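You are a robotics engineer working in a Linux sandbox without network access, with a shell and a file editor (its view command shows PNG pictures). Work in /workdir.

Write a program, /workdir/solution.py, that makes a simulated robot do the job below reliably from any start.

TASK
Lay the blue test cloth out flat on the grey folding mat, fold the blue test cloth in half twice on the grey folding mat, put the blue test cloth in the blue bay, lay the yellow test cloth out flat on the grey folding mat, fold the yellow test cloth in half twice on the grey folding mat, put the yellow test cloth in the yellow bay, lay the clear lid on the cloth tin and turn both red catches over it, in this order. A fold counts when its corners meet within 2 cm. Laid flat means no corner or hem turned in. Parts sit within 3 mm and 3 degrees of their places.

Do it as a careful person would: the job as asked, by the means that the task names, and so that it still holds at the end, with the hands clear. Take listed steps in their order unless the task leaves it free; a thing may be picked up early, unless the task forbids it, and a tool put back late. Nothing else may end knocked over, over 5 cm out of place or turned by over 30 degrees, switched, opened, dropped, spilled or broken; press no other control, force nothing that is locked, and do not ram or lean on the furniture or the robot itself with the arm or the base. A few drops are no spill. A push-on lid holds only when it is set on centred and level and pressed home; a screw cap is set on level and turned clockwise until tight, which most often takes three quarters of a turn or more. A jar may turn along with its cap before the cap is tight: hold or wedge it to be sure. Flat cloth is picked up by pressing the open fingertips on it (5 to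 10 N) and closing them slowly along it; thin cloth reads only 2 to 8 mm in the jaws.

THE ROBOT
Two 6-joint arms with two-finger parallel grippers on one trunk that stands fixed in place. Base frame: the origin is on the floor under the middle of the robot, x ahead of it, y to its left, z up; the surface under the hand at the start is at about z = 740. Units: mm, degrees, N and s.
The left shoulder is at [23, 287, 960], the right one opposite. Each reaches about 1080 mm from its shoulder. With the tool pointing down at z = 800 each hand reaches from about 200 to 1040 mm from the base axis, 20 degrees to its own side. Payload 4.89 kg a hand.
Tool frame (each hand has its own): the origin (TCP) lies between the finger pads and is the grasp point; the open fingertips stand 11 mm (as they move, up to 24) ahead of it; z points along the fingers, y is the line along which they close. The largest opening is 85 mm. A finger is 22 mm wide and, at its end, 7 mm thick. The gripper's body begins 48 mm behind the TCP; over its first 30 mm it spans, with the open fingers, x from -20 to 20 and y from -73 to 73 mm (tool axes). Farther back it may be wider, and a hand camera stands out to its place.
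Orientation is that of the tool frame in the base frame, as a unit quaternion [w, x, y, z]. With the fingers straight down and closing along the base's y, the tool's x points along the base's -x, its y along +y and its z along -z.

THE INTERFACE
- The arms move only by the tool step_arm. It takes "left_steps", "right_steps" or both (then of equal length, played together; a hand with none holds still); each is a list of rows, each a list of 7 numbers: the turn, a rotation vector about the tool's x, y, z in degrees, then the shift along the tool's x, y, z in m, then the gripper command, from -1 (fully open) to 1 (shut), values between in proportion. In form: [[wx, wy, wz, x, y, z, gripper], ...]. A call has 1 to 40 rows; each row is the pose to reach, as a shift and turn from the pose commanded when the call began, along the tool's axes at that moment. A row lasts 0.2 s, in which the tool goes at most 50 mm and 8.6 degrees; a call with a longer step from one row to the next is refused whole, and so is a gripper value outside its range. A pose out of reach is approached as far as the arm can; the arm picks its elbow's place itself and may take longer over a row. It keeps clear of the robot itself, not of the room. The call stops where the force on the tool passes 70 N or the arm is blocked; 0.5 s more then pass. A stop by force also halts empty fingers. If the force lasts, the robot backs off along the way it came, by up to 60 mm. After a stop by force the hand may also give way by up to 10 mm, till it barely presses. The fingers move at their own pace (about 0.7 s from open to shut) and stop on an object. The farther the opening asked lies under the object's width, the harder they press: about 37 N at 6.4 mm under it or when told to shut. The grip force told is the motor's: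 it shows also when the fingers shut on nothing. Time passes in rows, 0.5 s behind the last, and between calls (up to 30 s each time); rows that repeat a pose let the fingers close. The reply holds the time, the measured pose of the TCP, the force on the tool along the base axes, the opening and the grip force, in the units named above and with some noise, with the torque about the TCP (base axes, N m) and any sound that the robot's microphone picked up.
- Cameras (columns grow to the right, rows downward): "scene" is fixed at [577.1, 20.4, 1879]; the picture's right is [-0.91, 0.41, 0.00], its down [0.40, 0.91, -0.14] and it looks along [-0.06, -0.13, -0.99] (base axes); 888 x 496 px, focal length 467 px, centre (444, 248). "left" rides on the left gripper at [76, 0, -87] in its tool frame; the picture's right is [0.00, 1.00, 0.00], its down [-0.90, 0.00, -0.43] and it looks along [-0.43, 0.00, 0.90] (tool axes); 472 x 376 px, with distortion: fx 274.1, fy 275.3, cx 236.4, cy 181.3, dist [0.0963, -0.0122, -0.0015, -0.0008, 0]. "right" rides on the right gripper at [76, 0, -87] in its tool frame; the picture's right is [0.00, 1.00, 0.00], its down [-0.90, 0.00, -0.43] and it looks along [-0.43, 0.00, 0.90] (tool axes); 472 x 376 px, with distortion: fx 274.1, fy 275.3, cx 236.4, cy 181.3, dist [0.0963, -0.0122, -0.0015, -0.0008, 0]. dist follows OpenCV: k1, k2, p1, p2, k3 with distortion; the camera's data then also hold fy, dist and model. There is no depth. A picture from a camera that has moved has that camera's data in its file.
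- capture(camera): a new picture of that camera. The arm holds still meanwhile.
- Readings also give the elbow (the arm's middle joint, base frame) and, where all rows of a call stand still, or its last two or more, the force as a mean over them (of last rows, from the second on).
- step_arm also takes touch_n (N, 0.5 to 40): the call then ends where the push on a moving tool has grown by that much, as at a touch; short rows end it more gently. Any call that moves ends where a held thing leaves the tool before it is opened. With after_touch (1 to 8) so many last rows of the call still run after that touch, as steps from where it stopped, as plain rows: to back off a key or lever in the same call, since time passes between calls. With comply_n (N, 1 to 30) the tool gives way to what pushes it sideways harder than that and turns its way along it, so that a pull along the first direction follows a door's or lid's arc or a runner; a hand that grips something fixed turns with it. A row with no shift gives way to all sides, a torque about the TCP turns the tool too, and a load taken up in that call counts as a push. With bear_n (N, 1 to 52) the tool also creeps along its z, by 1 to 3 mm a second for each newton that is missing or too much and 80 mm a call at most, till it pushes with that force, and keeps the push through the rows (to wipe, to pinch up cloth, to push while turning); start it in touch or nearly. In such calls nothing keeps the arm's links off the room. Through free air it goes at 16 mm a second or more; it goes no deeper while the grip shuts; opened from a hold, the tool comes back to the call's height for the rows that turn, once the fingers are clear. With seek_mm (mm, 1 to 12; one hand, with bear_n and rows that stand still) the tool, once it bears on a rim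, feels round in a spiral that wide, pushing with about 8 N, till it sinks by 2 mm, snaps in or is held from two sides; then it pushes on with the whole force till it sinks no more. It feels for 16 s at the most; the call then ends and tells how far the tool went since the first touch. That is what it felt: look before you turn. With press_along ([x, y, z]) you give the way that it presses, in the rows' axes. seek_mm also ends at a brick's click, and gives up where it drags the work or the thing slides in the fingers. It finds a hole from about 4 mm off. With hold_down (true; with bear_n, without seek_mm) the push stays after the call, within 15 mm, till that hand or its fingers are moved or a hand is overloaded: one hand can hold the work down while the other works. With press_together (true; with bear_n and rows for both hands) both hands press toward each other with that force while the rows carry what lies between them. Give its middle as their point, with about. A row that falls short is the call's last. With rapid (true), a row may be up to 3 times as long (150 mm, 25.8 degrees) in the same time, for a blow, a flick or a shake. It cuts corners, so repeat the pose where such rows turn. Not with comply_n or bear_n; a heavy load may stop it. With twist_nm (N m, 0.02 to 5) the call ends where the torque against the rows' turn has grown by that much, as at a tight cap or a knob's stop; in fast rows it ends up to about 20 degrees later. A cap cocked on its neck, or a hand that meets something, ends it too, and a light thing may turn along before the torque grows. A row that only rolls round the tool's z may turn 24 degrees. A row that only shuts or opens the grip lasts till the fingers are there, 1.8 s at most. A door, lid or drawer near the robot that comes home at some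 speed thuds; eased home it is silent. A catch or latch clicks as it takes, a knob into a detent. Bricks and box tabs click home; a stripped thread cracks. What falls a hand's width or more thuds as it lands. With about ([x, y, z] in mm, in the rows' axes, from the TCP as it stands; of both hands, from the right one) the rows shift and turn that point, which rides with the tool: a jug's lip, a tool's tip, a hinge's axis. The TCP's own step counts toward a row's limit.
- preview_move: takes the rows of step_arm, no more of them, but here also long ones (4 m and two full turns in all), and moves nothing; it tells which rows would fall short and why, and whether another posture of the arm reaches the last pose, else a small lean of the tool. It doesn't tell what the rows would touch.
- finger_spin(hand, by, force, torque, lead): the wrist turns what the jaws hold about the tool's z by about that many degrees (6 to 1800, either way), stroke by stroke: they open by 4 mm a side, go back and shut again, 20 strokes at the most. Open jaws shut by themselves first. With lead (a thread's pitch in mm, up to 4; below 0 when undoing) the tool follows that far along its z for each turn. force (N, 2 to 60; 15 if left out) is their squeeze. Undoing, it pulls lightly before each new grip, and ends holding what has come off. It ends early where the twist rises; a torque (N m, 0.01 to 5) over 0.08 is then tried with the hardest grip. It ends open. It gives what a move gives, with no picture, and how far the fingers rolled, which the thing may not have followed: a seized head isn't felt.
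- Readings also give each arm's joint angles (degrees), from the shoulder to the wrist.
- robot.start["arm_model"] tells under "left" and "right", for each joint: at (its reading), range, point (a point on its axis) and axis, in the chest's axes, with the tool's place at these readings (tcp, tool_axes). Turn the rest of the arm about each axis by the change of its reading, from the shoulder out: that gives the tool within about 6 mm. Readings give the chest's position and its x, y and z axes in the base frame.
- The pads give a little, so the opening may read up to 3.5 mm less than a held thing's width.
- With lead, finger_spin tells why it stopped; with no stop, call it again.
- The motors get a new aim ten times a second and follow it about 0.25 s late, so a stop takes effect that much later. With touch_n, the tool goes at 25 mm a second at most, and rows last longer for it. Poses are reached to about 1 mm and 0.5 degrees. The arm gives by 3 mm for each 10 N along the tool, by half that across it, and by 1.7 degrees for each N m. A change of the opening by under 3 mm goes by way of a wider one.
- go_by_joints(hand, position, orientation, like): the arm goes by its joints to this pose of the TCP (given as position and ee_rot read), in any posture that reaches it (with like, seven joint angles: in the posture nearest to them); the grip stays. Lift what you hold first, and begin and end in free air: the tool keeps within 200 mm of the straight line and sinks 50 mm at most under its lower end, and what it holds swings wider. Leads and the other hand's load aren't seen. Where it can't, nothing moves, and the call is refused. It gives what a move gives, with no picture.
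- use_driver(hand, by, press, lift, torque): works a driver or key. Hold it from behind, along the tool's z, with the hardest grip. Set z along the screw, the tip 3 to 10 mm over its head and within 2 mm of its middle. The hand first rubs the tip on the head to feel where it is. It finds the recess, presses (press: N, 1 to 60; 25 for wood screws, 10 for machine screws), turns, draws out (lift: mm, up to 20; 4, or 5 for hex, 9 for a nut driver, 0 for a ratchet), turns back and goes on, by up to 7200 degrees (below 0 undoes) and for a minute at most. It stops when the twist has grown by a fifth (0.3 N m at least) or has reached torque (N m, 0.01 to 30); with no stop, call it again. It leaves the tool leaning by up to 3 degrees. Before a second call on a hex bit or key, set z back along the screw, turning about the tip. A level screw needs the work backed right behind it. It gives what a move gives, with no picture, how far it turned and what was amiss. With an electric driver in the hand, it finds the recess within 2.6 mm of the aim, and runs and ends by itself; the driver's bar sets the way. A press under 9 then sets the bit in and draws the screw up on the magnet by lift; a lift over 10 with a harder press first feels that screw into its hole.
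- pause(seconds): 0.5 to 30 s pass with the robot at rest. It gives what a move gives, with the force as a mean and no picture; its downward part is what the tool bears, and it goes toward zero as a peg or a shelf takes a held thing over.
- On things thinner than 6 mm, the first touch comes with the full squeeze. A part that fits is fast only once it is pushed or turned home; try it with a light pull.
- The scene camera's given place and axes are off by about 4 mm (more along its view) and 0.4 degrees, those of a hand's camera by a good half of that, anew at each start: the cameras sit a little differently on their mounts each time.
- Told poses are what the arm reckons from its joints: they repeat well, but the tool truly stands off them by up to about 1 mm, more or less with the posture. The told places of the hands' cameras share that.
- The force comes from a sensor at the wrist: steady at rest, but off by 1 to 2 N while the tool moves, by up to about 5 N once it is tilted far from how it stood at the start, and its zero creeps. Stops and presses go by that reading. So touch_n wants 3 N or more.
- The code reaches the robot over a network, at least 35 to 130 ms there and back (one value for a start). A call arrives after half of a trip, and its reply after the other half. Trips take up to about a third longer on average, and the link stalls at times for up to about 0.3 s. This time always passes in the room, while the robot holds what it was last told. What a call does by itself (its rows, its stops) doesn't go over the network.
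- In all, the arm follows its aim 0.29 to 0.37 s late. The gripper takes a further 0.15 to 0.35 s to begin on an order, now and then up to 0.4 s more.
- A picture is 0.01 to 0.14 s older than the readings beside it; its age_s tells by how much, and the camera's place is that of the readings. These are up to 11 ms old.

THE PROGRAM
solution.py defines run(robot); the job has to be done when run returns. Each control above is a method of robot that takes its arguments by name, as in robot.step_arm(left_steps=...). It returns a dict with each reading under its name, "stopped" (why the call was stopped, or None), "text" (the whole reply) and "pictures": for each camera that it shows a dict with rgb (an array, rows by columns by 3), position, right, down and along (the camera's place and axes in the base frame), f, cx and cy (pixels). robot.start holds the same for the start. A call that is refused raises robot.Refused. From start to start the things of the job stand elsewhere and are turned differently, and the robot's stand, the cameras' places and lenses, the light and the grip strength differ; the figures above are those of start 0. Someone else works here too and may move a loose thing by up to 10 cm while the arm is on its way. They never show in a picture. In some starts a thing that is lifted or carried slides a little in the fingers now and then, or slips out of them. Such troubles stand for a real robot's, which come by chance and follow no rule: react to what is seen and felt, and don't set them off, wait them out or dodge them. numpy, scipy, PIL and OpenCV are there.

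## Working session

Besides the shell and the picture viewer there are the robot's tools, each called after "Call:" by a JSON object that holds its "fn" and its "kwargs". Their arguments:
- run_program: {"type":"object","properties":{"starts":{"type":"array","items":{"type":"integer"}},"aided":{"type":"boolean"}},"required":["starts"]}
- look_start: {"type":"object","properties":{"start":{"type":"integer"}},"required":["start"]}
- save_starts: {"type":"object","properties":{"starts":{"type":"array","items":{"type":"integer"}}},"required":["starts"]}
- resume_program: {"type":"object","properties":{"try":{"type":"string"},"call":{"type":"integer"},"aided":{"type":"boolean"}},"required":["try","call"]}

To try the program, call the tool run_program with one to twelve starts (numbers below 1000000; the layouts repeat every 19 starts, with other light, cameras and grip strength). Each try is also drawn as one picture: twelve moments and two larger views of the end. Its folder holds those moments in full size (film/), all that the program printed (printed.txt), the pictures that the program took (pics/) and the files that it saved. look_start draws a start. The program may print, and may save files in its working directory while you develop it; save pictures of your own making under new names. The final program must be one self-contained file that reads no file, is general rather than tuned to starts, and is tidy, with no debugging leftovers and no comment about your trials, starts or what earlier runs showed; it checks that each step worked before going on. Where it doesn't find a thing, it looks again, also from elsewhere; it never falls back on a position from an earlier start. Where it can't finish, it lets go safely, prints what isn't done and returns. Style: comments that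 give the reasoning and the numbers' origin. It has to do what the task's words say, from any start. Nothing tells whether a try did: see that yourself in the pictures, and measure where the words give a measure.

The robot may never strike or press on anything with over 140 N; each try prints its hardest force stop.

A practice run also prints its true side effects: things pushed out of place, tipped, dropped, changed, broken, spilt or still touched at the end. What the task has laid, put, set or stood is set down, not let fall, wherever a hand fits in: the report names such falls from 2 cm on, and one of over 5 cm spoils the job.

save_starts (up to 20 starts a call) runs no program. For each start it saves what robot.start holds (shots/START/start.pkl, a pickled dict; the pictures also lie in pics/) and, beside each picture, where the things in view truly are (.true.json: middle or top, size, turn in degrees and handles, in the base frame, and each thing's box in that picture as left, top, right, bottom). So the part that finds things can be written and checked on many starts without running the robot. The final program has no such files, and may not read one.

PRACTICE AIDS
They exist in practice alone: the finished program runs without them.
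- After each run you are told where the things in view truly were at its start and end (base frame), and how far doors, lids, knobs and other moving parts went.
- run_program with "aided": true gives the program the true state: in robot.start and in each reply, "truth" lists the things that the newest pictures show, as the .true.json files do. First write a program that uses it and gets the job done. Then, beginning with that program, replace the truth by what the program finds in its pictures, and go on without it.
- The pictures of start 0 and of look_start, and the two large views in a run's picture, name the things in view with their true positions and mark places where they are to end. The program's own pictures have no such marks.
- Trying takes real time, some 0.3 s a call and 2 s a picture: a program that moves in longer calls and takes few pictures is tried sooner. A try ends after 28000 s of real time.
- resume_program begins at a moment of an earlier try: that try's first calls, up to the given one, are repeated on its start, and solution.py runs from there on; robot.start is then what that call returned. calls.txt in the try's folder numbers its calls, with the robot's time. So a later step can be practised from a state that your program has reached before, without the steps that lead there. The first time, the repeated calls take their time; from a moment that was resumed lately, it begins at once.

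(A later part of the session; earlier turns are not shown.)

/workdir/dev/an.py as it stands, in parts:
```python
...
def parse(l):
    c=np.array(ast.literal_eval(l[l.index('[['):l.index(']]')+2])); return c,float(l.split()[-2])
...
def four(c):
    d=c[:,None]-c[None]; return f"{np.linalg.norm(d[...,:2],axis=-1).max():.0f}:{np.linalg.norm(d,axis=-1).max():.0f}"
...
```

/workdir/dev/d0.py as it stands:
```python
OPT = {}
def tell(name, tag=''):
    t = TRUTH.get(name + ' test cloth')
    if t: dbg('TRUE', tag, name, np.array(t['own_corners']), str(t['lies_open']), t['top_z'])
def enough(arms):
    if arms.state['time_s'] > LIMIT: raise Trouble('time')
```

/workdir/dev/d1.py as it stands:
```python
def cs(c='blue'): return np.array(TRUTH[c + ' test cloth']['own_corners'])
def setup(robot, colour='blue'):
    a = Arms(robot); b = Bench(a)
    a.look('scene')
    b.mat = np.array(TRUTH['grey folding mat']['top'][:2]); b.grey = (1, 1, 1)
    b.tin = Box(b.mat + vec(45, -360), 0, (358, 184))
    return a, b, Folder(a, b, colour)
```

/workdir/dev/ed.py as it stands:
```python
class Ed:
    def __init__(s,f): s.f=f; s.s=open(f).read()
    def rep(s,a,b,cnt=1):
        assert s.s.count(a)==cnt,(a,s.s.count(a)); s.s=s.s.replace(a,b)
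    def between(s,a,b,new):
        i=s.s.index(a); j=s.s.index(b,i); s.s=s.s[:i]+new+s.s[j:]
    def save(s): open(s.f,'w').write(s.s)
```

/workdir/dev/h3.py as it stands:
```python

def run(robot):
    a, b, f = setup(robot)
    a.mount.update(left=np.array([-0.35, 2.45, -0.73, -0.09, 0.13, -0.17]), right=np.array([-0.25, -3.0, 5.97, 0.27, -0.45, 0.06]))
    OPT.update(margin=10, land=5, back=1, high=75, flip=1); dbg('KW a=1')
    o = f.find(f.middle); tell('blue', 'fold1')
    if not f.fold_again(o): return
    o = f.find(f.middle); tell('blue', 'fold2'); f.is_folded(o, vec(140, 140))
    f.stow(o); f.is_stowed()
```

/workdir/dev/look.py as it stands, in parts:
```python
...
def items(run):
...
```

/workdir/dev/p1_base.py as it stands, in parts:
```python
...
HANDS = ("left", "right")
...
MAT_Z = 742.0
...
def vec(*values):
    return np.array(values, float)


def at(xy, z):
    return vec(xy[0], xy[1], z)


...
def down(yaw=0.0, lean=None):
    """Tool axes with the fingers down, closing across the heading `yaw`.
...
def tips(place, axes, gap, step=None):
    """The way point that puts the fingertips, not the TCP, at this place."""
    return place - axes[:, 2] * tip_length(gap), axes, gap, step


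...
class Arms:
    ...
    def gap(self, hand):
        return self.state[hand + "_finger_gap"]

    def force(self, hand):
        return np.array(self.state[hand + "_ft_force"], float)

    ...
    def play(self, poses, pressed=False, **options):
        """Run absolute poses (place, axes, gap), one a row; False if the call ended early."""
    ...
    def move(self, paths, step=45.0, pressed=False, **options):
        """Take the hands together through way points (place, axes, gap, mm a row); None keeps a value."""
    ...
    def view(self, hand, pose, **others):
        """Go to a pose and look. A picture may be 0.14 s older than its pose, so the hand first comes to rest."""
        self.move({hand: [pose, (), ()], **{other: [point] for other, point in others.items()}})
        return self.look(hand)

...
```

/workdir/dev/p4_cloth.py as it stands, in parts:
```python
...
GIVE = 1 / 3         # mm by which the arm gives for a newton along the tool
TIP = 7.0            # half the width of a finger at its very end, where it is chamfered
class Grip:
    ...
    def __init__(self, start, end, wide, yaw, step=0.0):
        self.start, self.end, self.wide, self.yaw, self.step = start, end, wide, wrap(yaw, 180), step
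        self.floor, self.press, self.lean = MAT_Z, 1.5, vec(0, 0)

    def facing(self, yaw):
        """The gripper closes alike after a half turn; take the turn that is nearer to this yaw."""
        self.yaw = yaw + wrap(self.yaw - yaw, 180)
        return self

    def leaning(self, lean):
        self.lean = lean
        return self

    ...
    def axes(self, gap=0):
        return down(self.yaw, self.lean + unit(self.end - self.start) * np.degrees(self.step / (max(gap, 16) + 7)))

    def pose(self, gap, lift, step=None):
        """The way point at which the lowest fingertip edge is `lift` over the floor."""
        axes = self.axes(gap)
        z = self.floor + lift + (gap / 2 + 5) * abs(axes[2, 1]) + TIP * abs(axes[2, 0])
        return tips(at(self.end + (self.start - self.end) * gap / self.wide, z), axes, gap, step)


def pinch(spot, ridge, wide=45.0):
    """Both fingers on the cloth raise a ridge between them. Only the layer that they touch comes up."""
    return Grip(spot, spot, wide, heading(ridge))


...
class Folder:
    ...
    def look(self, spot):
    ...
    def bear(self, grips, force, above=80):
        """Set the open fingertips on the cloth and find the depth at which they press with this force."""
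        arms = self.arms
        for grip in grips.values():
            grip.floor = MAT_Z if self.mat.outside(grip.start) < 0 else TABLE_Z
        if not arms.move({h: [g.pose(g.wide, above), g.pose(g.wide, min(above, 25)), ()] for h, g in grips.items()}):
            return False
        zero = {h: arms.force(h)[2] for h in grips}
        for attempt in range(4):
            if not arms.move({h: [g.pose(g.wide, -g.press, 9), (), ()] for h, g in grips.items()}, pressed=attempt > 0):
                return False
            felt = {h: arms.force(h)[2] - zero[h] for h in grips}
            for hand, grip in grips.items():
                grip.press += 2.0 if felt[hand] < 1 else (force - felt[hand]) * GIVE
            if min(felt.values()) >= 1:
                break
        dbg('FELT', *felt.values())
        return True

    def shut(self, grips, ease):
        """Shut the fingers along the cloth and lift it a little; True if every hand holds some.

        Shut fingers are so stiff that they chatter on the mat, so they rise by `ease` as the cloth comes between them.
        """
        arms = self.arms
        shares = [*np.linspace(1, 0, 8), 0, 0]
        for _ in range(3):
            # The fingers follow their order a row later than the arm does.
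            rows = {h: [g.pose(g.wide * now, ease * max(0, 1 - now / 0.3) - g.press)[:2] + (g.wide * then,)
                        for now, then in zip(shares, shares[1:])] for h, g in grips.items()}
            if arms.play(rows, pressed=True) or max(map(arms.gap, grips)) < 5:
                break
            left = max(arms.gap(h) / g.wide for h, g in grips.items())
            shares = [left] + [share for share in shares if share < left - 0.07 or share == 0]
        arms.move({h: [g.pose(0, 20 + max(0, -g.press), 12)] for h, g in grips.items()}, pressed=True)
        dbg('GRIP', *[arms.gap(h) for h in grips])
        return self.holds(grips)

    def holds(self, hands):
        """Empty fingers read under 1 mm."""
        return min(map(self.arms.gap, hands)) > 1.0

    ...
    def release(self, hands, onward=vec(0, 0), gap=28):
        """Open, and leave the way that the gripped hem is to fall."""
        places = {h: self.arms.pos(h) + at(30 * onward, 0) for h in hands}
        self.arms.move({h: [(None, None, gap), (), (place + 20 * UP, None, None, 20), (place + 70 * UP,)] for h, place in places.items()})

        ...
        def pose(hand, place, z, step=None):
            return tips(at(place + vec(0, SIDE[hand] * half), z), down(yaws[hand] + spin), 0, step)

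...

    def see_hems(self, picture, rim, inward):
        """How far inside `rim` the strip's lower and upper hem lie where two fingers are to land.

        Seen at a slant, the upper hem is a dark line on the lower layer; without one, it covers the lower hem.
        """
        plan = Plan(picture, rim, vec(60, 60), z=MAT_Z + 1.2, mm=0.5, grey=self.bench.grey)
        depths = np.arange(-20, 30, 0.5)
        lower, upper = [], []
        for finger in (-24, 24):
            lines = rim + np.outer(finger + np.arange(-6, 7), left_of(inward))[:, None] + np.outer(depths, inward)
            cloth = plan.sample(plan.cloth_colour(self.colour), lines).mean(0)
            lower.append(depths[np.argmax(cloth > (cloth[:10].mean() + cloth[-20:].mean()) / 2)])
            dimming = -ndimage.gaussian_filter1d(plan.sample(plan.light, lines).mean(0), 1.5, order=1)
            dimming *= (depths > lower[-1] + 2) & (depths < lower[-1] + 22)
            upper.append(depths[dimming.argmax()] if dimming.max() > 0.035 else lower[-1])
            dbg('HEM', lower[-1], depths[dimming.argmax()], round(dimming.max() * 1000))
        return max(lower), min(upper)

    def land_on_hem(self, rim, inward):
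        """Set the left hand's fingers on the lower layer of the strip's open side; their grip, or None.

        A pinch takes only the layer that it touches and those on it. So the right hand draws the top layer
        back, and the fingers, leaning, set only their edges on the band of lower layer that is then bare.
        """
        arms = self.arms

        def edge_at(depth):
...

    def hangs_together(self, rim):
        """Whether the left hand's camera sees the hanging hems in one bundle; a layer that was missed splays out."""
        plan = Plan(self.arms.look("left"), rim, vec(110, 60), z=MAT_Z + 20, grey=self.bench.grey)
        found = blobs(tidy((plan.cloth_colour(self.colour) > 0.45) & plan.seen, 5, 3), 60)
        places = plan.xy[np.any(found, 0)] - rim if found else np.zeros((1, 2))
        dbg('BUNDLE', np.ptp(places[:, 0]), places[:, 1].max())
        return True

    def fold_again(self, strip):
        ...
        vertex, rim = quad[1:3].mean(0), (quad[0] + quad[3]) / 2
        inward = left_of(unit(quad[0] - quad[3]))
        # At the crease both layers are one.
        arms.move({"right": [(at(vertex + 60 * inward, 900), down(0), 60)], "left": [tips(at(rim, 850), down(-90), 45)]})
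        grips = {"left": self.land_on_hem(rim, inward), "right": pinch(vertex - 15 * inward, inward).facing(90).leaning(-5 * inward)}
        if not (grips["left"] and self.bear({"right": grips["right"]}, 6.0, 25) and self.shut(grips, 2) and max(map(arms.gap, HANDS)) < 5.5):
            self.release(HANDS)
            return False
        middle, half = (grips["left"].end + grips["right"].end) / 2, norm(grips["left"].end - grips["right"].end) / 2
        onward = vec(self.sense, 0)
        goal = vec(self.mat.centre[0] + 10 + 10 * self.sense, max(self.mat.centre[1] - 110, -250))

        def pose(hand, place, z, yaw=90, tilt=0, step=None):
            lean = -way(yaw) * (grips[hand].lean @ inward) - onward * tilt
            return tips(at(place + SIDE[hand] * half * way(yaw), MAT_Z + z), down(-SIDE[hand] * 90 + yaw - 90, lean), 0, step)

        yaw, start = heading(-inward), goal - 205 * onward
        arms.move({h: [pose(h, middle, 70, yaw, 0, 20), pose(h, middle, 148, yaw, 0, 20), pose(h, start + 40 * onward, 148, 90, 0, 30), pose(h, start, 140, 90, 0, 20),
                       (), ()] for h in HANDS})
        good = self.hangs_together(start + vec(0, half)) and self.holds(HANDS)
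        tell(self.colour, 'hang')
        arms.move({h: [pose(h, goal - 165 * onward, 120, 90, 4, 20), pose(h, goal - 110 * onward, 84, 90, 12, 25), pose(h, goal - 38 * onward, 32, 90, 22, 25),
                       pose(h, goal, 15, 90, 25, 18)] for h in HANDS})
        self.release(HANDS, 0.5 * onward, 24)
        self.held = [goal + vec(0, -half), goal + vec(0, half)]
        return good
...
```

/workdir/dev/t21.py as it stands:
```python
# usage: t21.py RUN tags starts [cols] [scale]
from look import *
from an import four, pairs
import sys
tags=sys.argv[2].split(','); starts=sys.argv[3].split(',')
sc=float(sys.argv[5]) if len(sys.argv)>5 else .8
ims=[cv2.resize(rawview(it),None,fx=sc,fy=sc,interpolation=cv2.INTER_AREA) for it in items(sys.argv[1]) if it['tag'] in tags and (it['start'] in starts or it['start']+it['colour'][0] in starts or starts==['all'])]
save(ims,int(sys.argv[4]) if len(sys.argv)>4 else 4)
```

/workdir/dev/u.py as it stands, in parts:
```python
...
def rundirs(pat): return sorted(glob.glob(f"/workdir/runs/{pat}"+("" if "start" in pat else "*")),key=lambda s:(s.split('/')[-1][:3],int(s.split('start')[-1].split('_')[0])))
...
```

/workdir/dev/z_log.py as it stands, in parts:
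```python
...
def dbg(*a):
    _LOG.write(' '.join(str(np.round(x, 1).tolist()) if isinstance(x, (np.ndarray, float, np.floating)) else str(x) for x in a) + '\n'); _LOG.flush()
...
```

```bash
cd /workdir/dev; grep -v "capture\|TRUE" ../runs/061*/log.txt | cut -c1-200 | sed 's/ T\[[^]]*\]//g' | tail -42; python3 t24.py 061; python3 t21.py 061 hover,hang,fold2,packet,bay,near all 4 0.8
```

```text
[4 7s t=122.7] step_arm 11  l:[533.9, -30.5, 873.1] F[-0.2, 0.1, 0.3] g44.8/0.2 r:[531.6, -227.0, 900.5] F[-0.1, 0.4, 0.3] g60.0/0.0
[5 8s t=124.6] step_arm 6  l:[533.1, -39.1, 779.1] F[0.3, 0.0, 0.6] g44.8/0.1 r:[532.7, -111.7, 786.4] F[0.1, 0.0, 0.2] g60.0/0.1
HEM 1.0 4.0 11
HEM 0.5 3.0 3
[7 11s t=126.0] step_arm 3  r:[533.6, -111.9, 787.3] F[-0.4, 0.1, -0.1] g60.0/0.1
[8 16s t=127.7] step_arm 5  r:[533.3, -112.2, 762.2] F[-1.7, -0.3, 4.5] g60.0/0.7
FELT 4.6
[9 26s t=129.7] step_arm 5  r:[534.0, -118.0, 764.8] F[-0.2, 2.4, 4.9] g46.5/0.7
[10 33s t=131.0] step_arm 3  l:[533.1, -38.7, 778.3] F[1.0, -0.2, 0.7] g44.8/0.0
HEM 1.0 16.5 105
HEM 0.5 13.0 50
BARE 12.0 13.5
[12 41s t=132.4] step_arm 3  l:[533.2, -30.9, 779.4] F[0.7, -0.4, 1.1] g44.8/0.1
[13 50s t=133.8] step_arm 4  l:[533.1, -30.9, 766.2] F[-0.2, 0.1, 4.9] g45.2/0.1
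FELT 3.8
[14 58s t=135.7] step_arm 3  r:[533.7, -116.0, 763.4] F[0.5, -0.8, 4.6] g54.0/0.5
[15 64s t=137.0] step_arm 3  r:[533.2, -115.4, 787.6] F[-0.1, 0.1, -0.6] g54.0/0.2
[16 79s t=140.5] step_arm 14  r:[530.9, -153.7, 788.9] F[-0.4, 0.5, -0.1] g44.8/0.0
[17 87s t=142.2] step_arm 5  r:[531.4, -152.9, 765.5] F[-1.9, 1.0, 4.9] g44.8/0.1
FELT 5.0
[18 126s t=151.0] step_arm 9  l:[533.6, -30.1, 768.4] F[0.9, -0.1, 3.9] g2.0/33.0 r:[531.4, -152.4, 768.4] F[0.3, 1.7, 1.0] g5.5/4.4
[19 135s t=152.7] step_arm 2  l:[532.8, -30.3, 786.5] F[0.2, -0.1, 0.1] g2.0/32.6 r:[531.2, -153.4, 787.8] F[-0.2, 0.1, -0.5] g2.0/33.0
GRIP 2.0 2.0
[20 161s t=157.1] step_arm 19  l:[750.4, -124.7, 903.3] F[0.3, -0.4, 0.8] g2.0/32.7 r:[750.3, -247.8, 906.2] F[-0.6, 0.3, -0.2] g2.0/32.7
BUNDLE 48.0 12.0
[22 192s t=160.5] step_arm 13  l:[535.3, -125.9, 776.8] F[0.8, -0.2, 0.3] g2.0/32.5 r:[534.4, -248.6, 780.2] F[0.9, 0.7, -0.9] g2.0/32.9
[23 204s t=163.0] step_arm 6  l:[519.9, -125.6, 846.7] F[0.4, -0.5, 0.1] g24.0/0.2 r:[519.1, -248.8, 849.5] F[0.1, 0.2, -1.3] g24.0/0.1
[24 208s t=167.2] step_arm 18  l:[424.0, 257.9, 1020.0] F[-0.2, -0.4, 0.0] g24.0/0.1 r:[556.6, -79.6, 1102.7] F[-0.4, -0.3, 0.1] g84.8/0.0
[26 210s t=169.1] step_arm 5  l:[425.2, 257.4, 1019.9] F[-0.1, 0.1, 0.2] g24.0/0.2 r:[608.1, -192.3, 1103.4] F[-0.1, -0.4, 0.6] g84.8/0.1
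QUAD 25.8 [137.0, 140.7, 135.7, 141.0] [2.4, 1.6, 2.5, 2.1] [9.4, 4.8, 1.8, 2.6]
[28 216s t=173.8] step_arm 19  r:[640.8, -63.4, 834.0] F[1.1, 0.1, 0.6] g84.8/0.1
[30 219s t=176.7] step_arm 11  r:[590.7, -391.0, 1017.5] F[0.5, 0.8, -0.3] g84.8/0.1
[32 226s t=183.7] step_arm 30  r:[524.6, -249.9, 773.2] F[0.4, 0.4, -0.4] g50.0/0.0
[33 239s t=186.5] step_arm 9  r:[534.5, -250.4, 773.5] F[-5.5, -0.3, 8.1] g4.0/26.1
[34 245s t=187.6] step_arm 2  r:[535.6, -250.1, 788.2] F[0.1, 0.1, -1.2] g2.0/20.2
GRIP 2.0
[35 282s t=192.7] step_arm 22  r:[440.5, -490.1, 784.5] F[3.8, 0.6, 4.7] g2.0/21.3
GAP 2.0
[36 295s t=196.2] step_arm 8  r:[439.1, -440.2, 913.1] F[0.5, 0.6, -0.3] g22.0/0.0
[37 301s t=202.1] step_arm 26  r:[499.8, -423.3, 899.9] F[-0.2, 0.0, 0.1] g85.2/0.1
[39 304s t=203.6] step_arm 4  r:[544.3, -421.2, 837.2] F[-0.2, 0.9, 0.2] g85.2/0.0
BAY [498.9, -441.7] 0.0
118b  F1 n(0,1,6) f(-7,-7,5) -> n(4,0,4) f(-12,-8,5)
       hang   (-1,9,19)      (-24,7,41)     (7,9,14)       (17,-24,28)   
       fold2  (7,5,1)        (-18,9,1)      (11,9,4)       (-1,-22,12)   
       bay    (4,2,3)        (-20,16,3)     (8,4,7)        (8,-22,11)    
7
```

View /workdir/dev/v/s.jpg

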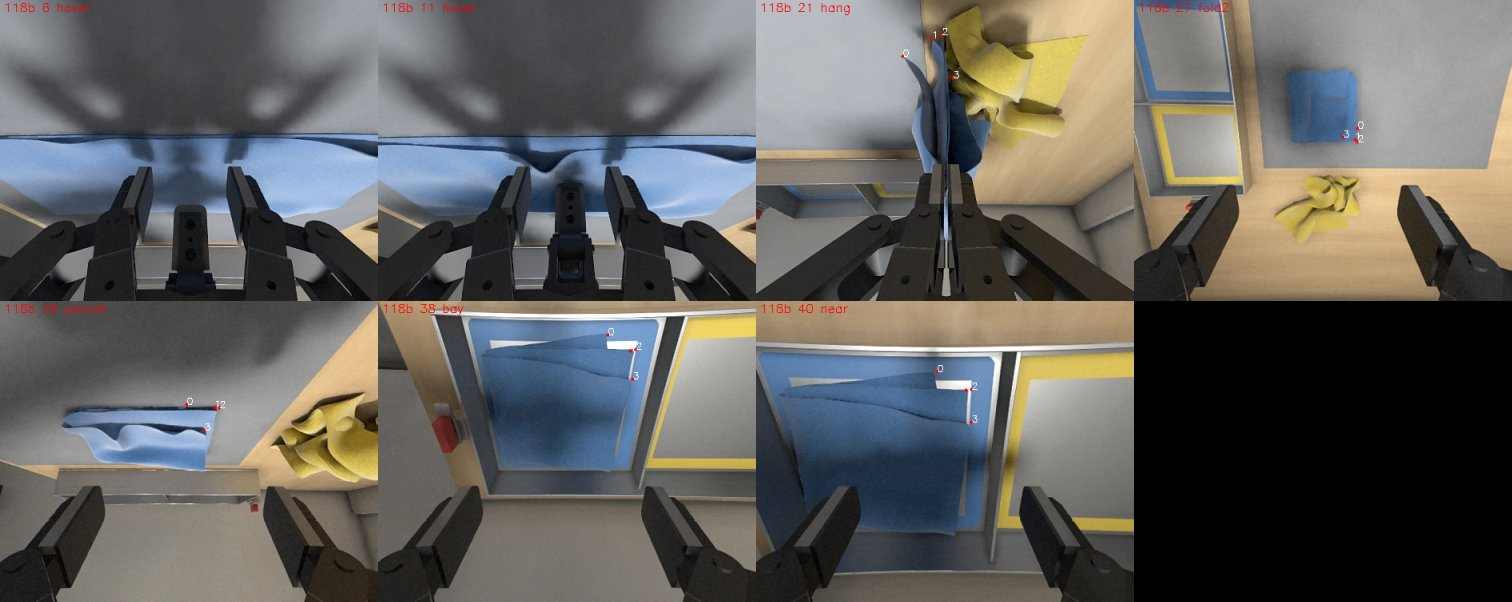

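```bash
cd /workdir/dev; python3 an.py 054 | cut -c1-200; grep -h "^KW" ../runs/054*/log.txt | head -5; cat > t36.py <<'E'
import sys,numpy as np
from u import rundirs
from an import parse,four
for d in rundirs(sys.argv[1]):
    s=None
    for l in open(d+'/log.txt'):
        w=l.split()
        if l.startswith('TRUE') and w[1]=='fold1':
            c=parse(l)[0]; i=np.argsort(c[:,0]); n=sorted(i[:2],key=lambda k:c[k,2]); f=sorted(i[2:],key=lambda k:c[k,2])
            s=f"{d.split('start')[1]}{w[2][0]} dy {c[n[1],1]-c[n[0],1]:.0f},{c[f[1],1]-c[f[0],1]:.0f} "
        elif s and l.startswith('HEM'): s+=f"{float(w[2])-float(w[1]):.0f}({w[3]}) "
        elif s and l.startswith('TRUE') and w[1]=='hover': s+='| '
        elif s and l.startswith('TRUE') and w[1]=='press1': s+='P '
        elif s and l.startswith('GRIP'): s+=l.strip()+' '
        elif s and l.startswith('TRUE') and w[1]=='fold2': print(s,four(parse(l)[0])); s=None
E
python3 t36.py 055
```

```text
95b 51 B>71 B>99 ~100 | z10 F1 6:16/2:9 b8 #w51 F2 110:110 REDO
95b B>75 h>94 ~100 | z9 F1 5:5/11:11 b8 !F2 261:261 REDO
95b B>!44 B>46 B>!46 B>44 B>!44 B>44 B>43 B>44 B>76 h>84 q>95 ~100 | z10 F1 1:1/4:11 F2 274:274 F2 274:274 b8 w71 F2 27:27 REDO<run_path>.Trouble: time t=804
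96b 56 B>98 ~99 q>98 ~96 q>97 ~100 | z11 F1 7:15/25:25 F2 275:275 b8 w45 F2 21:24 #bay 35:36 
96y 52 h>82 h>95 ~100 | z1 F1 2:2/7:7 F2 277:277 b6 w38 F2 17:17 bay 16:16  t=544
97b 32 B>!32 B>49 B>48 h>56 h>54 B>47 B>53 B>81 B>95 ~96 q>93 ~98 | z21 F1 7:7/8:10 P b7 w62 F2 21:22 REDO
97b B>83 q>94 ~98 q>95 ~99 | z23 F1 25:25/19:25 P b6 w24 F2 25:36 bay 106:107 <run_path>.Trouble: time t=664
98b 40 B>46 B>52 B>97 ~96 q>98 ~100 | z10 F1 6:6/9:9 P F2 276:276 P F2 276:276 P b12 w52 F2 46:46 bay 134:141 
98y 36 B>63 B>83 B>84 q>85 q>98 | z12 F1 4:8/9:18 F2 270:270 F2 270:270 F2 270:270 REDO<run_path>.Trouble: time t=771
99b 58 B>98 | z15 F1 3:13/5:12 F2 269:269 b10 w39 F2 13:16 REDO
99b B>86 q>92 ~100 | z6 F1 4:4/1:7 b12 !F2 232:232 REDO
99b B>52 h>93 ~96 q>96 ~98 | z15 F1 5:15/4:8 b8 w48 F2 25:30 REDO
99b B>#95 ~99 | z2 F1 4:4/6:6 b11 #w54 F2 43:44 REDO<run_path>.Trouble: time t=665
100b 48 B>59 B>98 ~98 | z13 F1 4:30/4:10 b8 w54 F2 23:25 bay 155:155 
100y 52 B>96 ~95 q>93 ~100 | z12 F1 17:19/8:8 P F2 274:274 P F2 274:274 P F2 274:274 REDO
100y B>73 h>99 | z12 F1 1:8/12:16 P F2 272:272 P F2 272:272 P b8 (slip)w30 F2 37:37 REDO<run_path>.Trouble: time t=814
101b 48 B>84 q>98 | z24 F1 4:5/14:26 P b10 w30 F2 14:24 bay 18:24 
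101y 75 h>96 ~100 | z1 F1 3:4/3:4 b6 w32 F2 16:16 REDO
101y B>45 B>90 ~98 | z5 F1 28:28/15:15 REDO
101y B>62 h>92 ~97 q>94 ~98 | z12 F1 29:29/4:4 b7 w38 F2 26:26 bay 39:39  t=662
102b 45 B>76 B>97 (slip)!
102b ~92 q>96 ~99 | z13 F1 4:5/8:14 P b11 w33 F2 20:20 bay 11:16 
102y 49 B>49 B>92 ~98 q>97 ~100 | z9 F1 4:4/9:12 P b9 w50 F2 18:19 bay 5:9  t=560
103b 60 B>!57 B>64 B>94 ~95 q>#95 ~96 q>97 ~100 | z12 F1 2:9/2:2 P F2 272:272 P F2 272:272 P F2 272:272 REDO!
103b h>48 h>52 h>93 (slip)~99 q>98 ~100 q>97 ~100 <run_path>.Trouble: time t=635
104b 37 B>77 B>80 B>97 ~97 q>97 ~98 | z4 F1 3:3/3:4 F2 271:271 F2 272:272 F2 271:271 REDO!
104b h>#51 h>49 h>56 h>59 B>97 | z20 F1 16:26/3:5 b9 w51 F2 33:33 (reach)bay 31:31 
104y 46 B>93 ~97 <run_path>.Trouble: time t=634
105b 57 B>82 B>87 ~88 q>96 ~99 | z4 F1 1:1/1:7 b6 w43 F2 12:13 bay 92:93 
105y 42 B>40 38 B>(slip)!34 B>64 B>98 | z27 F1 1:12/5:10 F2 269:269 F2 269:269 F2 269:269 REDO
105y B>48 <run_path>.Trouble: time t=635
106b 47 B>89 ~94 q>94 ~100 | z11 F1 6:14/4:5 P F2 274:274 P F2 274:274 P F2 274:274 REDO
106b B>63 h>95 ~99 | z5 F1 8:10/6:8 P F2 268:268 P b10 w17 F2 17:17 bay 28:28 
106y 53 <run_path>.Trouble: time t=638
KW margin=8 land=0.38 force2=6 taut=0 press1=0 lay=brush grab=soft bite4=26
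KW margin=8 land=0.38 force2=6 taut=0 press1=1 lay=brush grab=plough bite4=34
KW margin=8 land=0.38 force2=6 taut=0 press1=1 lay=brush grab=plough bite4=24
KW margin=8 land=0.38 force2=6 taut=0 press1=1 lay=brush grab=plough bite4=24
KW margin=6 land=0.38 force2=6 taut=0 press1=0 lay=brush grab=plough bite4=24
108b dy -6,4 P 16(1) -21(0) | 6(42) 6(71) | GRIP 1.7 2.0  149:151
108y dy -2,1 14(1) -20(0) | 6(82) 7(71) | GRIP 1.7 2.0  120:120
108y dy -1,-2 P -22(0) -22(0) | 6(30) 6(65) | 8(70) 8(49) | GRIP 1.7 2.8  18:18
109b dy 2,-1 12(0) -19(0) | -23(0) -24(0) | -28(0) 11(2) | -34(0) -34(0) |  265:265
109b dy 1,-6 P -18(0) -19(0) | 8(61) 7(31) | 12(61) 12(53) | GRIP 1.5 0.0  261:261
110b dy 1,-9 4(5) -20(0) | 6(31) 4(22) | 3(9) 20(3) | 4(21) 19(4) |  273:273
110b dy -2,1 P -20(0) -20(0) | 5(34) 6(31) | 6(35) 8(37) | GRIP 1.6 2.8  15:15
112b dy 0,-3 P -20(0) -20(0) | 4(39) -20(0) | 5(11) 6(33) | 7(50) 7(32) |  275:275
112y dy -6,2 -20(0) -21(0) | 4(23) 5(42) | 6(41) 6(52) | GRIP 1.5 1.5  146:146
113b dy -2,1 P -20(0) 4(4) | 4(34) 6(44) | 10(77) 15(40) | GRIP 1.4 1.4  137:139
113b dy -6,13 P 2(16) -20(0) | 6(51) 6(41) | GRIP 2.2 0.0  250:250
114b dy -1,-11 16(2) -20(0) | 6(65) 4(43) | GRIP 2.1 0.0  267:267
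114b dy 7,3 P 4(63) 4(46) | 6(60) 7(59) | GRIP 2.1 0.0  268:268
114b dy 18,-5 -19(0) -19(0) | 4(40) 6(71) | GRIP 2.1 0.0  262:262
115b dy 1,-3 12(2) 14(4) | 6(67) 4(39) | 6(84) 4(29) | 6(68) 5(25) |  269:269
115y dy -2,-2 -21(0) 16(4) | 4(26) 6(2) | 6(56) 7(39) | GRIP 1.9 2.9  14:14
116b dy -2,-4 -20(0) 3(20) | 6(47) 6(49) | GRIP 1.4 2.5  12:14
116y dy -2,-23 -20(0) -20(0) | 6(42) 6(63) | 6(28) 6(49) | 6(22) 5(57) |  268:268
117b dy 5,0 P -22(0) -21(0) | 22(3) 4(18) | 5(53) 6(54) | GRIP 1.6 1.2  39:47
117y dy -2,-14 P 6(1) 16(0) | 2(6) 3(14) | 4(48) 5(57) | 4(39) 4(24) |  271:271
118b dy 1,-7 P 3(1) -20(0) | 6(88) 6(34) | 8(93) 8(76) | GRIP 1.5 3.2  12:14
118y dy -15,-1 P 4(32) -22(0) | 8(71) 6(34) | 8(98) 8(76) | GRIP 1.5 2.5  22:22
119b dy 5,-10 -18(0) -19(0) | 8(29) 6(32) | 6(43) 6(51) | GRIP 1.5 0.0  265:265
119b dy 0,15 P -19(0) -18(0) | -24(0) -24(0) | 9(1) -30(0) | 4(21) 7(63) |  265:265
```

```bash
cd /workdir/dev; ls -la --time-style=+%H:%M g*.py e1[0-9].py y*.py x1*.py p4_*.py f1.py | awk '{print $6,$7}' | tr '\n' ' '; echo; sed -n '/def fold_again/,/def stow/p' p4_053.py; for f in g1 g2 g3 g4; do echo "--- $f"; cat $f.py | cut -c1-200 | head -40; done
```

```text
15:58 e10.py 17:09 e11.py 17:15 e12.py 17:56 e13.py 17:31 e14.py 17:51 e15.py 23:32 f1.py 13:28 g.py 21:06 g1.py 21:11 g2.py 13:56 g3.py 21:59 g4.py 22:19 p4_050.py 00:33 p4_053.py 01:53 p4_054.py 03:02 p4_055.py 03:13 p4_cloth.py 21:19 p4_old.py 18:14 x10.py 17:56 x13.py 18:06 y1.py 18:48 y2.py 
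    def fold_again(self, strip):
        arms = self.arms
        quad = strip.quad()
        vertex, rim = quad[1:3].mean(0), (quad[0] + quad[3]) / 2
        inward = left_of(unit(quad[0] - quad[3]))
        lower, upper = pinch(rim, inward).facing(-90), pinch(vertex - 13 * inward, inward).facing(90)
        lower.lean, upper.lean = -OPT['back2'] * inward, -5 * inward
        grips = {"left": lower, "right": upper}
        arms.move({"right": [(at(vertex + 60 * inward, 900), upper.axes(), 45)], "left": [lower.pose(45, 100), lower.pose(45, 25), (), ()]})
        rim = rim + self.hem_offsets(rim, inward).mean() * inward
        tell(self.colour, 'hover')
        margin = OPT['margin']
        land = 0.4 * margin

        def shifted(edge, lean):
            lower.start = lower.end = rim + (edge + 11 * np.cos(np.radians(lean))) * inward
            lower.lean = lean * inward
            return lower.pose(lower.wide, -lower.press, 4)

        edge = land - margin
        lower.press = 0.0
        shifted(edge, -OPT['back2'])
        self.bear({"left": lower}, OPT['light'], 25)
        goal = land
        for _ in range(4):
            arms.move({"left": [shifted(edge, -OPT['back2']), shifted(goal, -OPT['back2']), (), ()]}, pressed=True)
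            edge, goal = goal, self.hem_offsets(rim, inward).max() + land
            tell(self.colour, 'drag')
            if goal < edge + 1.2:
                break
        rock = shifted(edge, 0)
        lower.press += 1.5 + (5 - OPT['light']) * GIVE
        arms.move({"left": [rock, shifted(edge, OPT['lean2']), ()]}, pressed=True)
        arms.look("left"); tell(self.colour, 'rock')
        self.bear({"right": upper}, 8)
        shares = [*np.linspace(1, 0, 7), 0, 0]
        arms.play({h: [g.pose(g.wide * now, -g.press * min(1, 0.3 + 4 * now))[:2] + (g.wide * then,) for now, then in zip(shares, shares[1:])]
                   for h, g in grips.items()}, pressed=True)
        dbg('GRIP', *[arms.gap(h) for h in grips], 'edge', edge)
        if min(map(arms.gap, HANDS)) < 1:
            arms.look("left"); tell(self.colour, 'empty')
            shares = [*np.linspace(0, 1, 7), 1, 1]
            arms.play({h: [g.pose(g.wide * now, -g.press * min(1, 0.3 + 4 * now))[:2] + (g.wide * then,) for now, then in zip(shares, shares[1:])]
                       for h, g in grips.items()}, pressed=True)
            arms.move({h: [g.pose(g.wide, 80, 20)] for h, g in grips.items()}, pressed=True)
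            return False
        middle, half = (lower.end + upper.end) / 2, norm(lower.end - upper.end) / 2
        onward = vec(self.sense, 0)
        goal = vec(self.mat.centre[0] + (25 if self.sense < 0 else 0), max(self.mat.centre[1] - 120, -250))

        def pose(hand, place, z, yaw=90, tilt=0, step=None, gap=0):
            lean = -way(yaw) * (grips[hand].lean @ inward) - onward * tilt
            return tips(at(place + SIDE[hand] * half * way(yaw), MAT_Z + z), down(-SIDE[hand] * 90 + yaw - 90, lean), gap, step)

        yaw, tilt = heading(-inward), OPT['tilt2']
        arms.move({h: [pose(h, middle, 70, yaw, 0, 20), pose(h, middle, 148, yaw, 0, 20), pose(h, goal - 160 * onward, 148, 90, 0, 30),
                       pose(h, goal - 160 * onward, 130), ()] for h in HANDS}, pressed=True)
        arms.look("left"); tell(self.colour, 'hang')
        arms.move({h: [pose(h, goal - 102 * onward, 100, 90, 0.5 * tilt, 25), pose(h, goal - 38 * onward, 32, 90, 0.9 * tilt, 25),
                       pose(h, goal, 15, 90, tilt, 18)] for h in HANDS})
        self.release(HANDS, 0.5 * onward, 24)
        self.held = [goal + vec(0, -half), goal + vec(0, half)]
        return True

    def stow(self, packet, bay):
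--- g1
def run(robot):
    a, b, f = setup(robot)
    o = f.find(f.middle); q = o.quad(); tell('blue', 'fold1')
    M, N = (q[0] + q[3]) / 2, (q[1] + q[2]) / 2
    across = unit(M - N); along = -left_of(across)
    r = pinch(N, across).facing(90); r.lean = -across * 4
    l = pinch(M - 13 * across, across).facing(-90); l.lean = -across * 5
    grips = {'left': l, 'right': r}
    f.bear({'right': r}, 5)
    def shifted(d, lean, extra=0):
        r.start = r.end = N + d * across; r.lean = across * lean
        return r.pose(45, -r.press - extra, 5)
    a.move({'right': [shifted(16, -4), shifted(16, 0), shifted(15, 28, 1.5), ()]}, pressed=True); a.look('right'); tell('blue', 'drag')
    r.press += 1.5
    f.bear({'left': l}, 8)
    shares = [*np.linspace(1, 0, 10), 0, 0]
    a.play({h: [g.pose(45 * now, -g.press * min(1, 0.3 + now * 4))[:2] + (45 * then,) for now, then in zip(shares, shares[1:])] for h, g in grips.items()}, pressed=True)
    a.look('right'); tell('blue', 'shut')
    def pose(h, d, z, tilt=0, step=None):
        g = grips[h]
        return tips(at(g.end + d * along, MAT_Z + z), down(g.yaw, g.lean - along * tilt), 0, step)
    a.move({h: [pose(h, 0, 70, 0, 20), pose(h, 0, 140, 0, 20), ()] for h in HANDS}, pressed=True); a.look('right'); tell('blue', 'z140')
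    a.move({h: [pose(h, 92, 32, 10, 25), pose(h, 132, 14, 10, 18), ()] for h in HANDS}); tell('blue', 'laid')
    f.release(HANDS, 0 * along, 24)
    o = f.find(f.middle); tell('blue', 'fold2'); q = o.quad()
    rim, inward = q[2:].mean(0), left_of(unit(q[3] - q[2]))
    a.view('right', eye(at(rim, MAT_Z), 110, 90, 50))
    g = plough(rim, inward, 2.5, 26).facing(90)
    f.bear({'right': g}, 5); a.look('right')
    for gap in (26, 19, 11, 0):
        a.play({'right': [g.pose(gap, -g.press * min(1, 0.3 + gap / 12))[:3]] * 2}, pressed=True)
        a.look('right'); tell('blue', f'g{gap}')
    a.move({'right': [tips(at(g.end + 70 * inward, MAT_Z + 80), down(g.yaw), 0, 20), tips(at(g.end + 90 * inward, MAT_Z + 150), down(g.yaw), 0, 20), ()]}, pressed=True); a.look('right'); tell('blue', 
    a.move({'right': [tips(at(g.end + 50 * inward, MAT_Z + 110), down(g.yaw), 0, 20), tips(at(g.end - 20 * inward, MAT_Z + 32), down(g.yaw, 20 * inward), 0, 25), tips(at(g.end - 50 * inward, MAT_Z + 1
    f.release(['right'], -0.3 * inward, 24)
    a.view('right', eye(at(o.centre - 50 * inward, MAT_Z), 220, 90, 25)); tell('blue', 'again')
--- g2
def run(robot):
    a, b, f = setup(robot)
    o = f.find(f.middle); tell('blue', 'fold2'); q = o.quad()
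    rim, inward = (q[3] + q[0]) / 2, left_of(unit(q[0] - q[3]))
    a.view('right', eye(at(rim, MAT_Z), 110, 0, 50))
    g = plough(rim, inward, 3, 38).facing(0)
    f.bear({'right': g}, 7); a.look('right'); tell('blue', 'bear')
    for gap in (37, 26, 14, 0):
        a.play({'right': [g.pose(gap, -g.press * min(1, 0.3 + gap / 12))[:3]] * 2}, pressed=True)
        a.look('right'); tell('blue', f'g{gap}')
    a.move({'right': [tips(at(g.end + 30 * inward, MAT_Z + 60), down(g.yaw), 0, 20), tips(at(g.end + 60 * inward, MAT_Z + 115), down(g.yaw), 0, 20), ()]}, pressed=True); a.look('right'); tell('blue', 
    a.move({'right': [tips(at(g.end - 0 * inward, MAT_Z + 90), down(g.yaw), 0, 20), tips(at(g.end - 60 * inward, MAT_Z + 32), down(g.yaw, -20 * inward), 0, 25), tips(at(g.end - 80 * inward, MAT_Z + 14
    a.look('right'); tell('blue', 'laid')
    f.release(['right'], 0 * inward, 24)
    a.view('right', eye(at(o.centre - 80 * inward, MAT_Z), 200, 0, 25)); tell('blue', 'again')
--- g3
import re,sys
from u import *
R=[];A=[]
for d in rundirs(sys.argv[1]):
    log=open(d+'/log.txt').read().split('\n'); C={c['n']:c for c in caps(d)}
    name=[l for l in log if l.startswith('TRUE')][0].split()[2]
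    for i,l in enumerate(log):
        if l.startswith('AREA') and float(log[i-1].split()[-2])>.93:
            oc=np.array(eval(re.findall(r'\[\[.*\]\]',log[i-1])[0]))
            A.append((name[0],d.split('start')[-1],log[i-1].split()[-2],round(float(l.split()[1])/float(log[i-1].split()[-2])),np.linalg.norm(oc-np.roll(oc,1,0),axis=1).round().astype(int).tolist()))
        if l.startswith('KW'):
            kw=' '.join(x.split('=')[1] for x in l.split()[1:]); s=int(re.findall(r'sense (\S+)',log[i+1])[0])
            g={}
            for l2 in log[i+2:i+10]:
                for h,p,gg in re.findall(r'([lr]):(\[\S+ \S+ \S+\]) F\[\S+ \S+ \S+\] g(\S+)/',l2): g[h]=(np.array(eval(p)),float(gg))
                if l2.startswith('short'): break
                if 'capture' in l2:
                    c=C[int(l2.split()[0][1:])]; t=c['truth'].get(name+' test cloth')
                    if not t: break
                    oc=np.array(t['own_corners']); e=g['l'][0]-g['r'][0]; e/=np.linalg.norm(e); n=np.array([e[1],-e[0],0])*s
                    out=kw+' '+name[0]
                    for h in 'lr':
                        p,gg=g[h]; q=oc[np.argmin(np.linalg.norm(oc-p,axis=1))]-p
                        if gg>1: out+=f" ({q@n:.0f},{q@e*(1 if h=='l' else -1):.0f},{q[2]+25:.0f})"
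                    R.append(out); break
print('; '.join(sorted(r for r in R if r[0]!='S' and '(' in r))); print(*sorted(A),sep='\n')
--- g4
def press(a, spot, yaw, force, wide=63):
    g = Grip(spot, spot, wide, yaw).facing(90)
    a.move({'right': [g.pose(wide, 35), g.pose(wide, 8, 14), g.pose(wide, 3 - force / 3, 6), (), ()]})
    dbg('NOTE', a.force('right'))
    a.move({'right': [g.pose(wide, 35, 20)]}, pressed=True)
def run(robot):
    a, b, f = setup(robot)
    o = f.find(f.middle); q = o.quad(); tell('blue', 'fold1')
    side = lambda: a.view('right', eye(at(q[1:3].mean(0), MAT_Z), 130, 90, 50))
    side(); tell('blue', 'before')
    along = unit(q[2] - q[1]); inward = left_of(along)
    for shares in ((-70, 70), (-92, -35, 35, 92)):
        for s in shares:
            press(a, q[1:3].mean(0) + s * along + 9 * inward, heading(along) + 90, 10)
        side(); tell('blue', 'pressed')
    o = f.find(f.middle); tell('blue', 'fold1')
    OPT.update(drag2=19, lean2=24, tilt2=25)
    f.fold_again(o); o = f.find(f.middle); tell('blue', 'fold2')
```

```bash
cd /workdir/dev; python3 - <<'E'
from ed import Ed
e=Ed('p4_cloth.py')
e.rep("self.floor, self.press, self.lean = MAT_Z, 1.5, vec(0, 0)","self.floor, self.press, self.lean, self.zero = MAT_Z, 1.5, vec(0, 0), 0.0")
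e.between("        zero = {h: arms.force(h)[2] for h in grips}","    def shut(self",'''        for hand, grip in grips.items():
            grip.zero = arms.force(hand)[2]
        for attempt in range(4):
            if not arms.move({h: [g.pose(g.wide, -g.press, 9), (), ()] for h, g in grips.items()}, pressed=attempt > 0):
                return False
            if all([self.feel(h, g, force) for h, g in grips.items()]):
                break
        return True

    def feel(self, hand, grip, force):
        """Correct a grip's depth by the force that it bears; False if it does not touch yet."""
        felt = self.arms.force(hand)[2] - grip.zero
        grip.press += 2.0 if felt < 1 else (force - felt) * GIVE
        dbg('FELT', hand, felt)
        return felt >= 1

''')
e.rep('''    def holds(self, hands):''','''    def reopen(self, grips):
        """Undo pinches: opening along the cloth, the fingers spread their ridge again."""
        self.arms.move({h: [g.pose(0, 3.5 - g.press, 9)] for h, g in grips.items()})
        shares = [*np.linspace(0, 1, 7), 1, 1]
        self.arms.play({h: [g.pose(g.wide * now, 3.5 * max(0, 1 - now / 0.3) + 0.5 - g.press)[:2] + (g.wide * then,)
                            for now, then in zip(shares, shares[1:])] for h, g in grips.items()}, pressed=True)
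        self.arms.move({h: [g.pose(g.wide, 70, 20)] for h, g in grips.items()}, pressed=True)

    def holds(self, hands):''')
e.rep("def see_hems(self, picture, rim, inward):","def see_hems(self, picture, rim, inward, aside):")
e.rep("for finger in (-24, 24):","for finger in (-aside, aside):")
e.between('    def land_on_hem','    def hangs_together','''    def land_on_hem(self, rim, inward, crease):
        """Set the left hand's fingers on the lower layer of the strip's open side; their grip, or None.

        A pinch takes only the layer that it touches and those on it. So, while the right hand holds the crease,
        the fingertips' inner edges draw the top layer back, and they rock over onto their outer edges.
        """
        arms = self.arms
        grip = pinch(rim, inward).facing(-90)

        def edge_at(depth, lean):
            grip.start = grip.end = rim + (depth + TIP * np.cos(np.radians(lean))) * inward
            return grip.leaning(lean * inward).pose(grip.wide, -grip.press, 4)

        edge_at(5, 15)
        lower, upper = self.see_hems(arms.view("left", grip.pose(grip.wide, 14), right=crease.pose(crease.wide, 25)), rim, inward, 24)
        tell(self.colour, 'hover')
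        grip.press = -1.0
        depth = min(upper, lower + 5) + 5 - 2 * TIP
        edge_at(depth, -6)
        if not (self.bear({"right": crease}, 6.0, 25) and self.bear({"left": grip}, OPT['light'], 14)):
            return None
        for _ in range(3):
            arms.move({"left": [edge_at(depth, -6), edge_at(lower + OPT['land'], -6), (), ()]}, pressed=True)
            depth, (lower, upper) = lower + OPT['land'], self.see_hems(arms.look("left"), rim, inward, 12)
            tell(self.colour, 'drag')
            if lower + OPT['land'] < depth + 1.2:
                break
        dbg('BARE', upper - lower, depth - lower)
        level = edge_at(depth, 0)
        grip.press += 2.0
        arms.move({"left": [level, edge_at(depth, OPT['lean']), (), ()]}, pressed=True)
        self.feel("left", grip, 6.0)
        arms.look("left"); tell(self.colour, 'rock')
        return grip

''')
e.between('''        arms.move({"right": [(at(vertex + 60''','''        middle, half = (grips["left"].end''','''        grips = {"right": pinch(vertex - 15 * inward, inward).facing(90).leaning(-8 * inward)}
        arms.move({"right": [(at(vertex + 60 * inward, 900), grips["right"].axes(), 45)], "left": [tips(at(rim, 850), down(-90), 45)]})
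        grips["left"] = self.land_on_hem(rim, inward, grips["right"])
        if not grips["left"]:
            self.release(HANDS)
            return False
        # One layer reads up to 2.2 mm, two from 2.5 mm on, and a bunch over 5.5 mm.
        if not (self.shut(grips, 2) and arms.gap("left") > 2.3 and max(map(arms.gap, HANDS)) < 5.5):
            self.reopen(grips)
            return False
''')
e.rep("goal = vec(self.mat.centre[0] + 10 + 10 * self.sense,","goal = vec(self.mat.centre[0] + 18 * self.sense,")
e.rep("goal - 205 * onward","goal - 190 * onward")
e.rep("pose(h, start, 140, 90, 0, 20),","pose(h, start, 136, 90, 0, 20),")
e.save()
E
sed -i "s/OPT.update(margin=10, land=5, back=1, high=75, flip=1)/OPT.update(light=3.5, land=5, lean=25, high=75, flip=1)/; s/    f.stow(o); f.is_stowed()//" h3.py
./mk.sh p1_base.py p2_see.py p3_bench.py p4_cloth.py d0.py d1.py h3.py
```

```text
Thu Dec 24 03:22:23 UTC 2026
```

Call:
{"fn": "resume_program", "kwargs": {"try": "055_start118", "call": 52, "aided": true}}

```text
start 118: the program ran to its end; ended at 165 s after 22 calls; force stops 0; side effects: none; picture: runs/062_start118/film.png
truly, at the start (base frame, mm): blue test cloth middle [859.0, 57.0, 754.0], its own corners [[763.0, 61.0, 741.0], [733.0, 14.0, 741.0], [908.0, -65.0, 764.0], [946.0, 132.0, 745.0]], 40% lying open; grey folding mat top [545.0, -82.0, 742.0], turned -90.0 degrees; blue bay top [500.0, -442.0, 744.0], turned -90.0 degrees; yellow test cloth middle [808.0, -184.0, 759.0], its own corners [[796.0, -154.0, 741.0], [749.0, -231.0, 741.0], [862.0, -292.0, 741.0], [882.0, -133.0, 741.0]], 27% lying open; yellow bay top [680.0, -442.0, 744.0], turned -90.0 degrees; clear tin lid middle [628.0, 296.0, 757.0], turned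 103.0 degrees; back turn catch middle [782.0, -438.0, 800.0], turned to 0.0 degrees (shut 0.0, open 90.0); cloth tin middle [590.0, -442.0, 765.0], turned -90.0 degrees; front turn catch middle [398.0, -438.0, 800.0], turned to -0.0 degrees (shut 0.0, open 90.0)
truly, at the end (base frame, mm): blue test cloth middle [582.0, -192.0, 746.0], its own corners [[637.0, -129.0, 743.0], [646.0, -128.0, 743.0], [648.0, -119.0, 744.0], [638.0, -139.0, 756.0]], 27% lying open; grey folding mat top [545.0, -82.0, 742.0], turned -90.0 degrees; blue bay top [500.0, -442.0, 744.0], turned -90.0 degrees; yellow test cloth middle [807.0, -183.0, 758.0], its own corners [[793.0, -152.0, 740.0], [750.0, -231.0, 741.0], [862.0, -292.0, 741.0], [882.0, -133.0, 741.0]], 28% lying open; yellow bay top [680.0, -442.0, 744.0], turned -90.0 degrees; clear tin lid middle [628.0, 296.0, 757.0], turned 103.0 degrees
truly, parts that move: back turn catch turns from 0 (shut) to 90 (open) degrees: 0 at the start, 0 to 0 on the way, 0 at the end; front turn catch turns from 0 (shut) to 90 (open) degrees: -0 at the start, -0 to -0 on the way, -0 at the end
```

```bash
cd /workdir/dev; grep -v "capture" ../runs/062*/log.txt | cut -c1-180 | sed 's/ T\[[^]]*\]//g' | tail -38; python3 t24.py 062; python3 t21.py 062 hover,drag,rock,hang,fold2 all 3 0.9
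```

```text
KW a=1
[2 3s t=119.5] step_arm 3  l:[425.1, 258.2, 1020.2] F[0.0, 0.1, 0.3] g24.0/0.0 r:[556.7, -79.7, 1102.8] F[-0.6, 0.0, 0.3] g84.8/0.1
TRUE fold1 blue [[399.0, -31.0, 751.0], [399.0, -32.0, 745.0], [672.0, -31.0, 747.0], [665.0, -38.0, 752.0]] 0.52 753.0
[4 7s t=123.0] step_arm 13  l:[533.6, -30.9, 873.1] F[-0.6, 0.2, 0.7] g44.8/0.2 r:[531.3, -227.2, 900.2] F[-0.2, 0.1, 0.4] g44.8/0.0
[5 9s t=124.7] step_arm 5  l:[533.1, -36.0, 779.4] F[-0.3, -0.1, 0.5] g44.8/0.1 r:[530.7, -154.1, 790.6] F[-0.2, -0.4, -0.2] g44.8/0.1
HEM 0.5 19.0 6
HEM 0.0 19.5 6
TRUE hover blue [[399.0, -31.0, 751.0], [399.0, -32.0, 745.0], [672.0, -31.0, 747.0], [665.0, -38.0, 752.0]] 0.52 753.0
[7 11s t=126.1] step_arm 3  r:[530.9, -154.2, 789.7] F[-0.4, -0.3, 0.1] g44.8/0.0
[8 15s t=127.8] step_arm 5  r:[531.1, -154.3, 765.7] F[-1.9, -0.6, 5.1] g45.2/1.1
FELT right 5.0
[9 21s t=129.5] step_arm 5  l:[533.4, -30.3, 778.8] F[0.0, -0.4, -0.2] g44.8/0.0
[10 27s t=131.0] step_arm 4  l:[533.1, -30.2, 766.7] F[0.7, 0.2, 1.5] g45.2/0.4
FELT left 1.7
[11 35s t=133.1] step_arm 7  l:[532.3, -44.5, 766.2] F[0.4, 2.0, 4.1] g45.2/0.5
HEM 0.5 3.0 12
HEM 0.5 14.0 29
TRUE drag blue [[402.0, -31.0, 751.0], [399.0, -32.0, 746.0], [672.0, -31.0, 747.0], [661.0, -39.0, 752.0]] 0.52 753.0
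BARE 0.0 5.0
[13 46s t=135.2] step_arm 7  l:[532.8, -32.8, 766.2] F[0.1, -3.1, 6.7] g44.8/0.1
FELT left 6.9
TRUE rock blue [[402.0, -31.0, 751.0], [399.0, -32.0, 746.0], [672.0, -31.0, 748.0], [662.0, -39.0, 751.0]] 0.52 754.0
[15 104s t=148.6] step_arm 9  l:[532.8, -31.1, 768.5] F[1.0, -0.7, 1.8] g2.5/33.2 r:[531.5, -154.4, 768.4] F[1.2, 0.9, 2.8] g6.8/4.2
[16 116s t=150.3] step_arm 2  l:[532.6, -31.6, 787.4] F[0.5, -0.1, 0.4] g2.5/32.6 r:[530.9, -155.1, 787.2] F[-0.1, -0.4, -0.7] g2.0/27.4
GRIP 2.0 2.5
[17 150s t=154.6] step_arm 18  l:[716.9, -127.2, 900.4] F[0.0, -0.2, 0.8] g2.5/32.6 r:[717.4, -249.2, 902.4] F[-0.3, 0.4, 0.2] g2.0/27.5
BUNDLE 40.0 15.0
TRUE hang blue [[692.0, -131.0, 761.0], [709.0, -127.0, 757.0], [721.0, -118.0, 754.0], [737.0, -144.0, 769.0]] 0.1 896.0
[19 178s t=157.8] step_arm 12  l:[517.5, -127.0, 777.1] F[1.1, -0.4, 0.8] g2.5/32.4 r:[516.8, -249.9, 779.9] F[2.0, 0.0, 0.4] g2.0/27.1
[20 188s t=160.2] step_arm 6  l:[502.3, -126.8, 847.1] F[1.0, -0.2, -0.5] g24.5/0.2 r:[501.6, -250.2, 849.9] F[0.1, 0.0, -1.3] g24.0/0.1
[21 191s t=164.5] step_arm 18  l:[423.3, 257.8, 1020.3] F[0.2, 0.1, 0.1] g24.5/0.0 r:[555.3, -80.2, 1103.1] F[-0.4, -0.1, 0.6] g85.2/0.1
TRUE fold2 blue [[637.0, -129.0, 743.0], [646.0, -128.0, 743.0], [648.0, -119.0, 744.0], [638.0, -139.0, 756.0]] 0.27 762.0
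QUAD 25.8 [137.0, 141.6, 139.8, 136.4] [1.0, 3.1, 1.0, 1.9] [7.6, 3.1, 6.1, 2.4]
118b  F1 n(0,1,6) f(-7,-7,5) -> n(3,1,5) f(-10,-8,3)
       hang   (-6,3,15)      (-23,-1,19)    (6,12,12)      (22,-14,27)   
       fold2  (4,1,1)        (-5,-0,1)      (6,10,2)       (-4,-10,14)   
5
```

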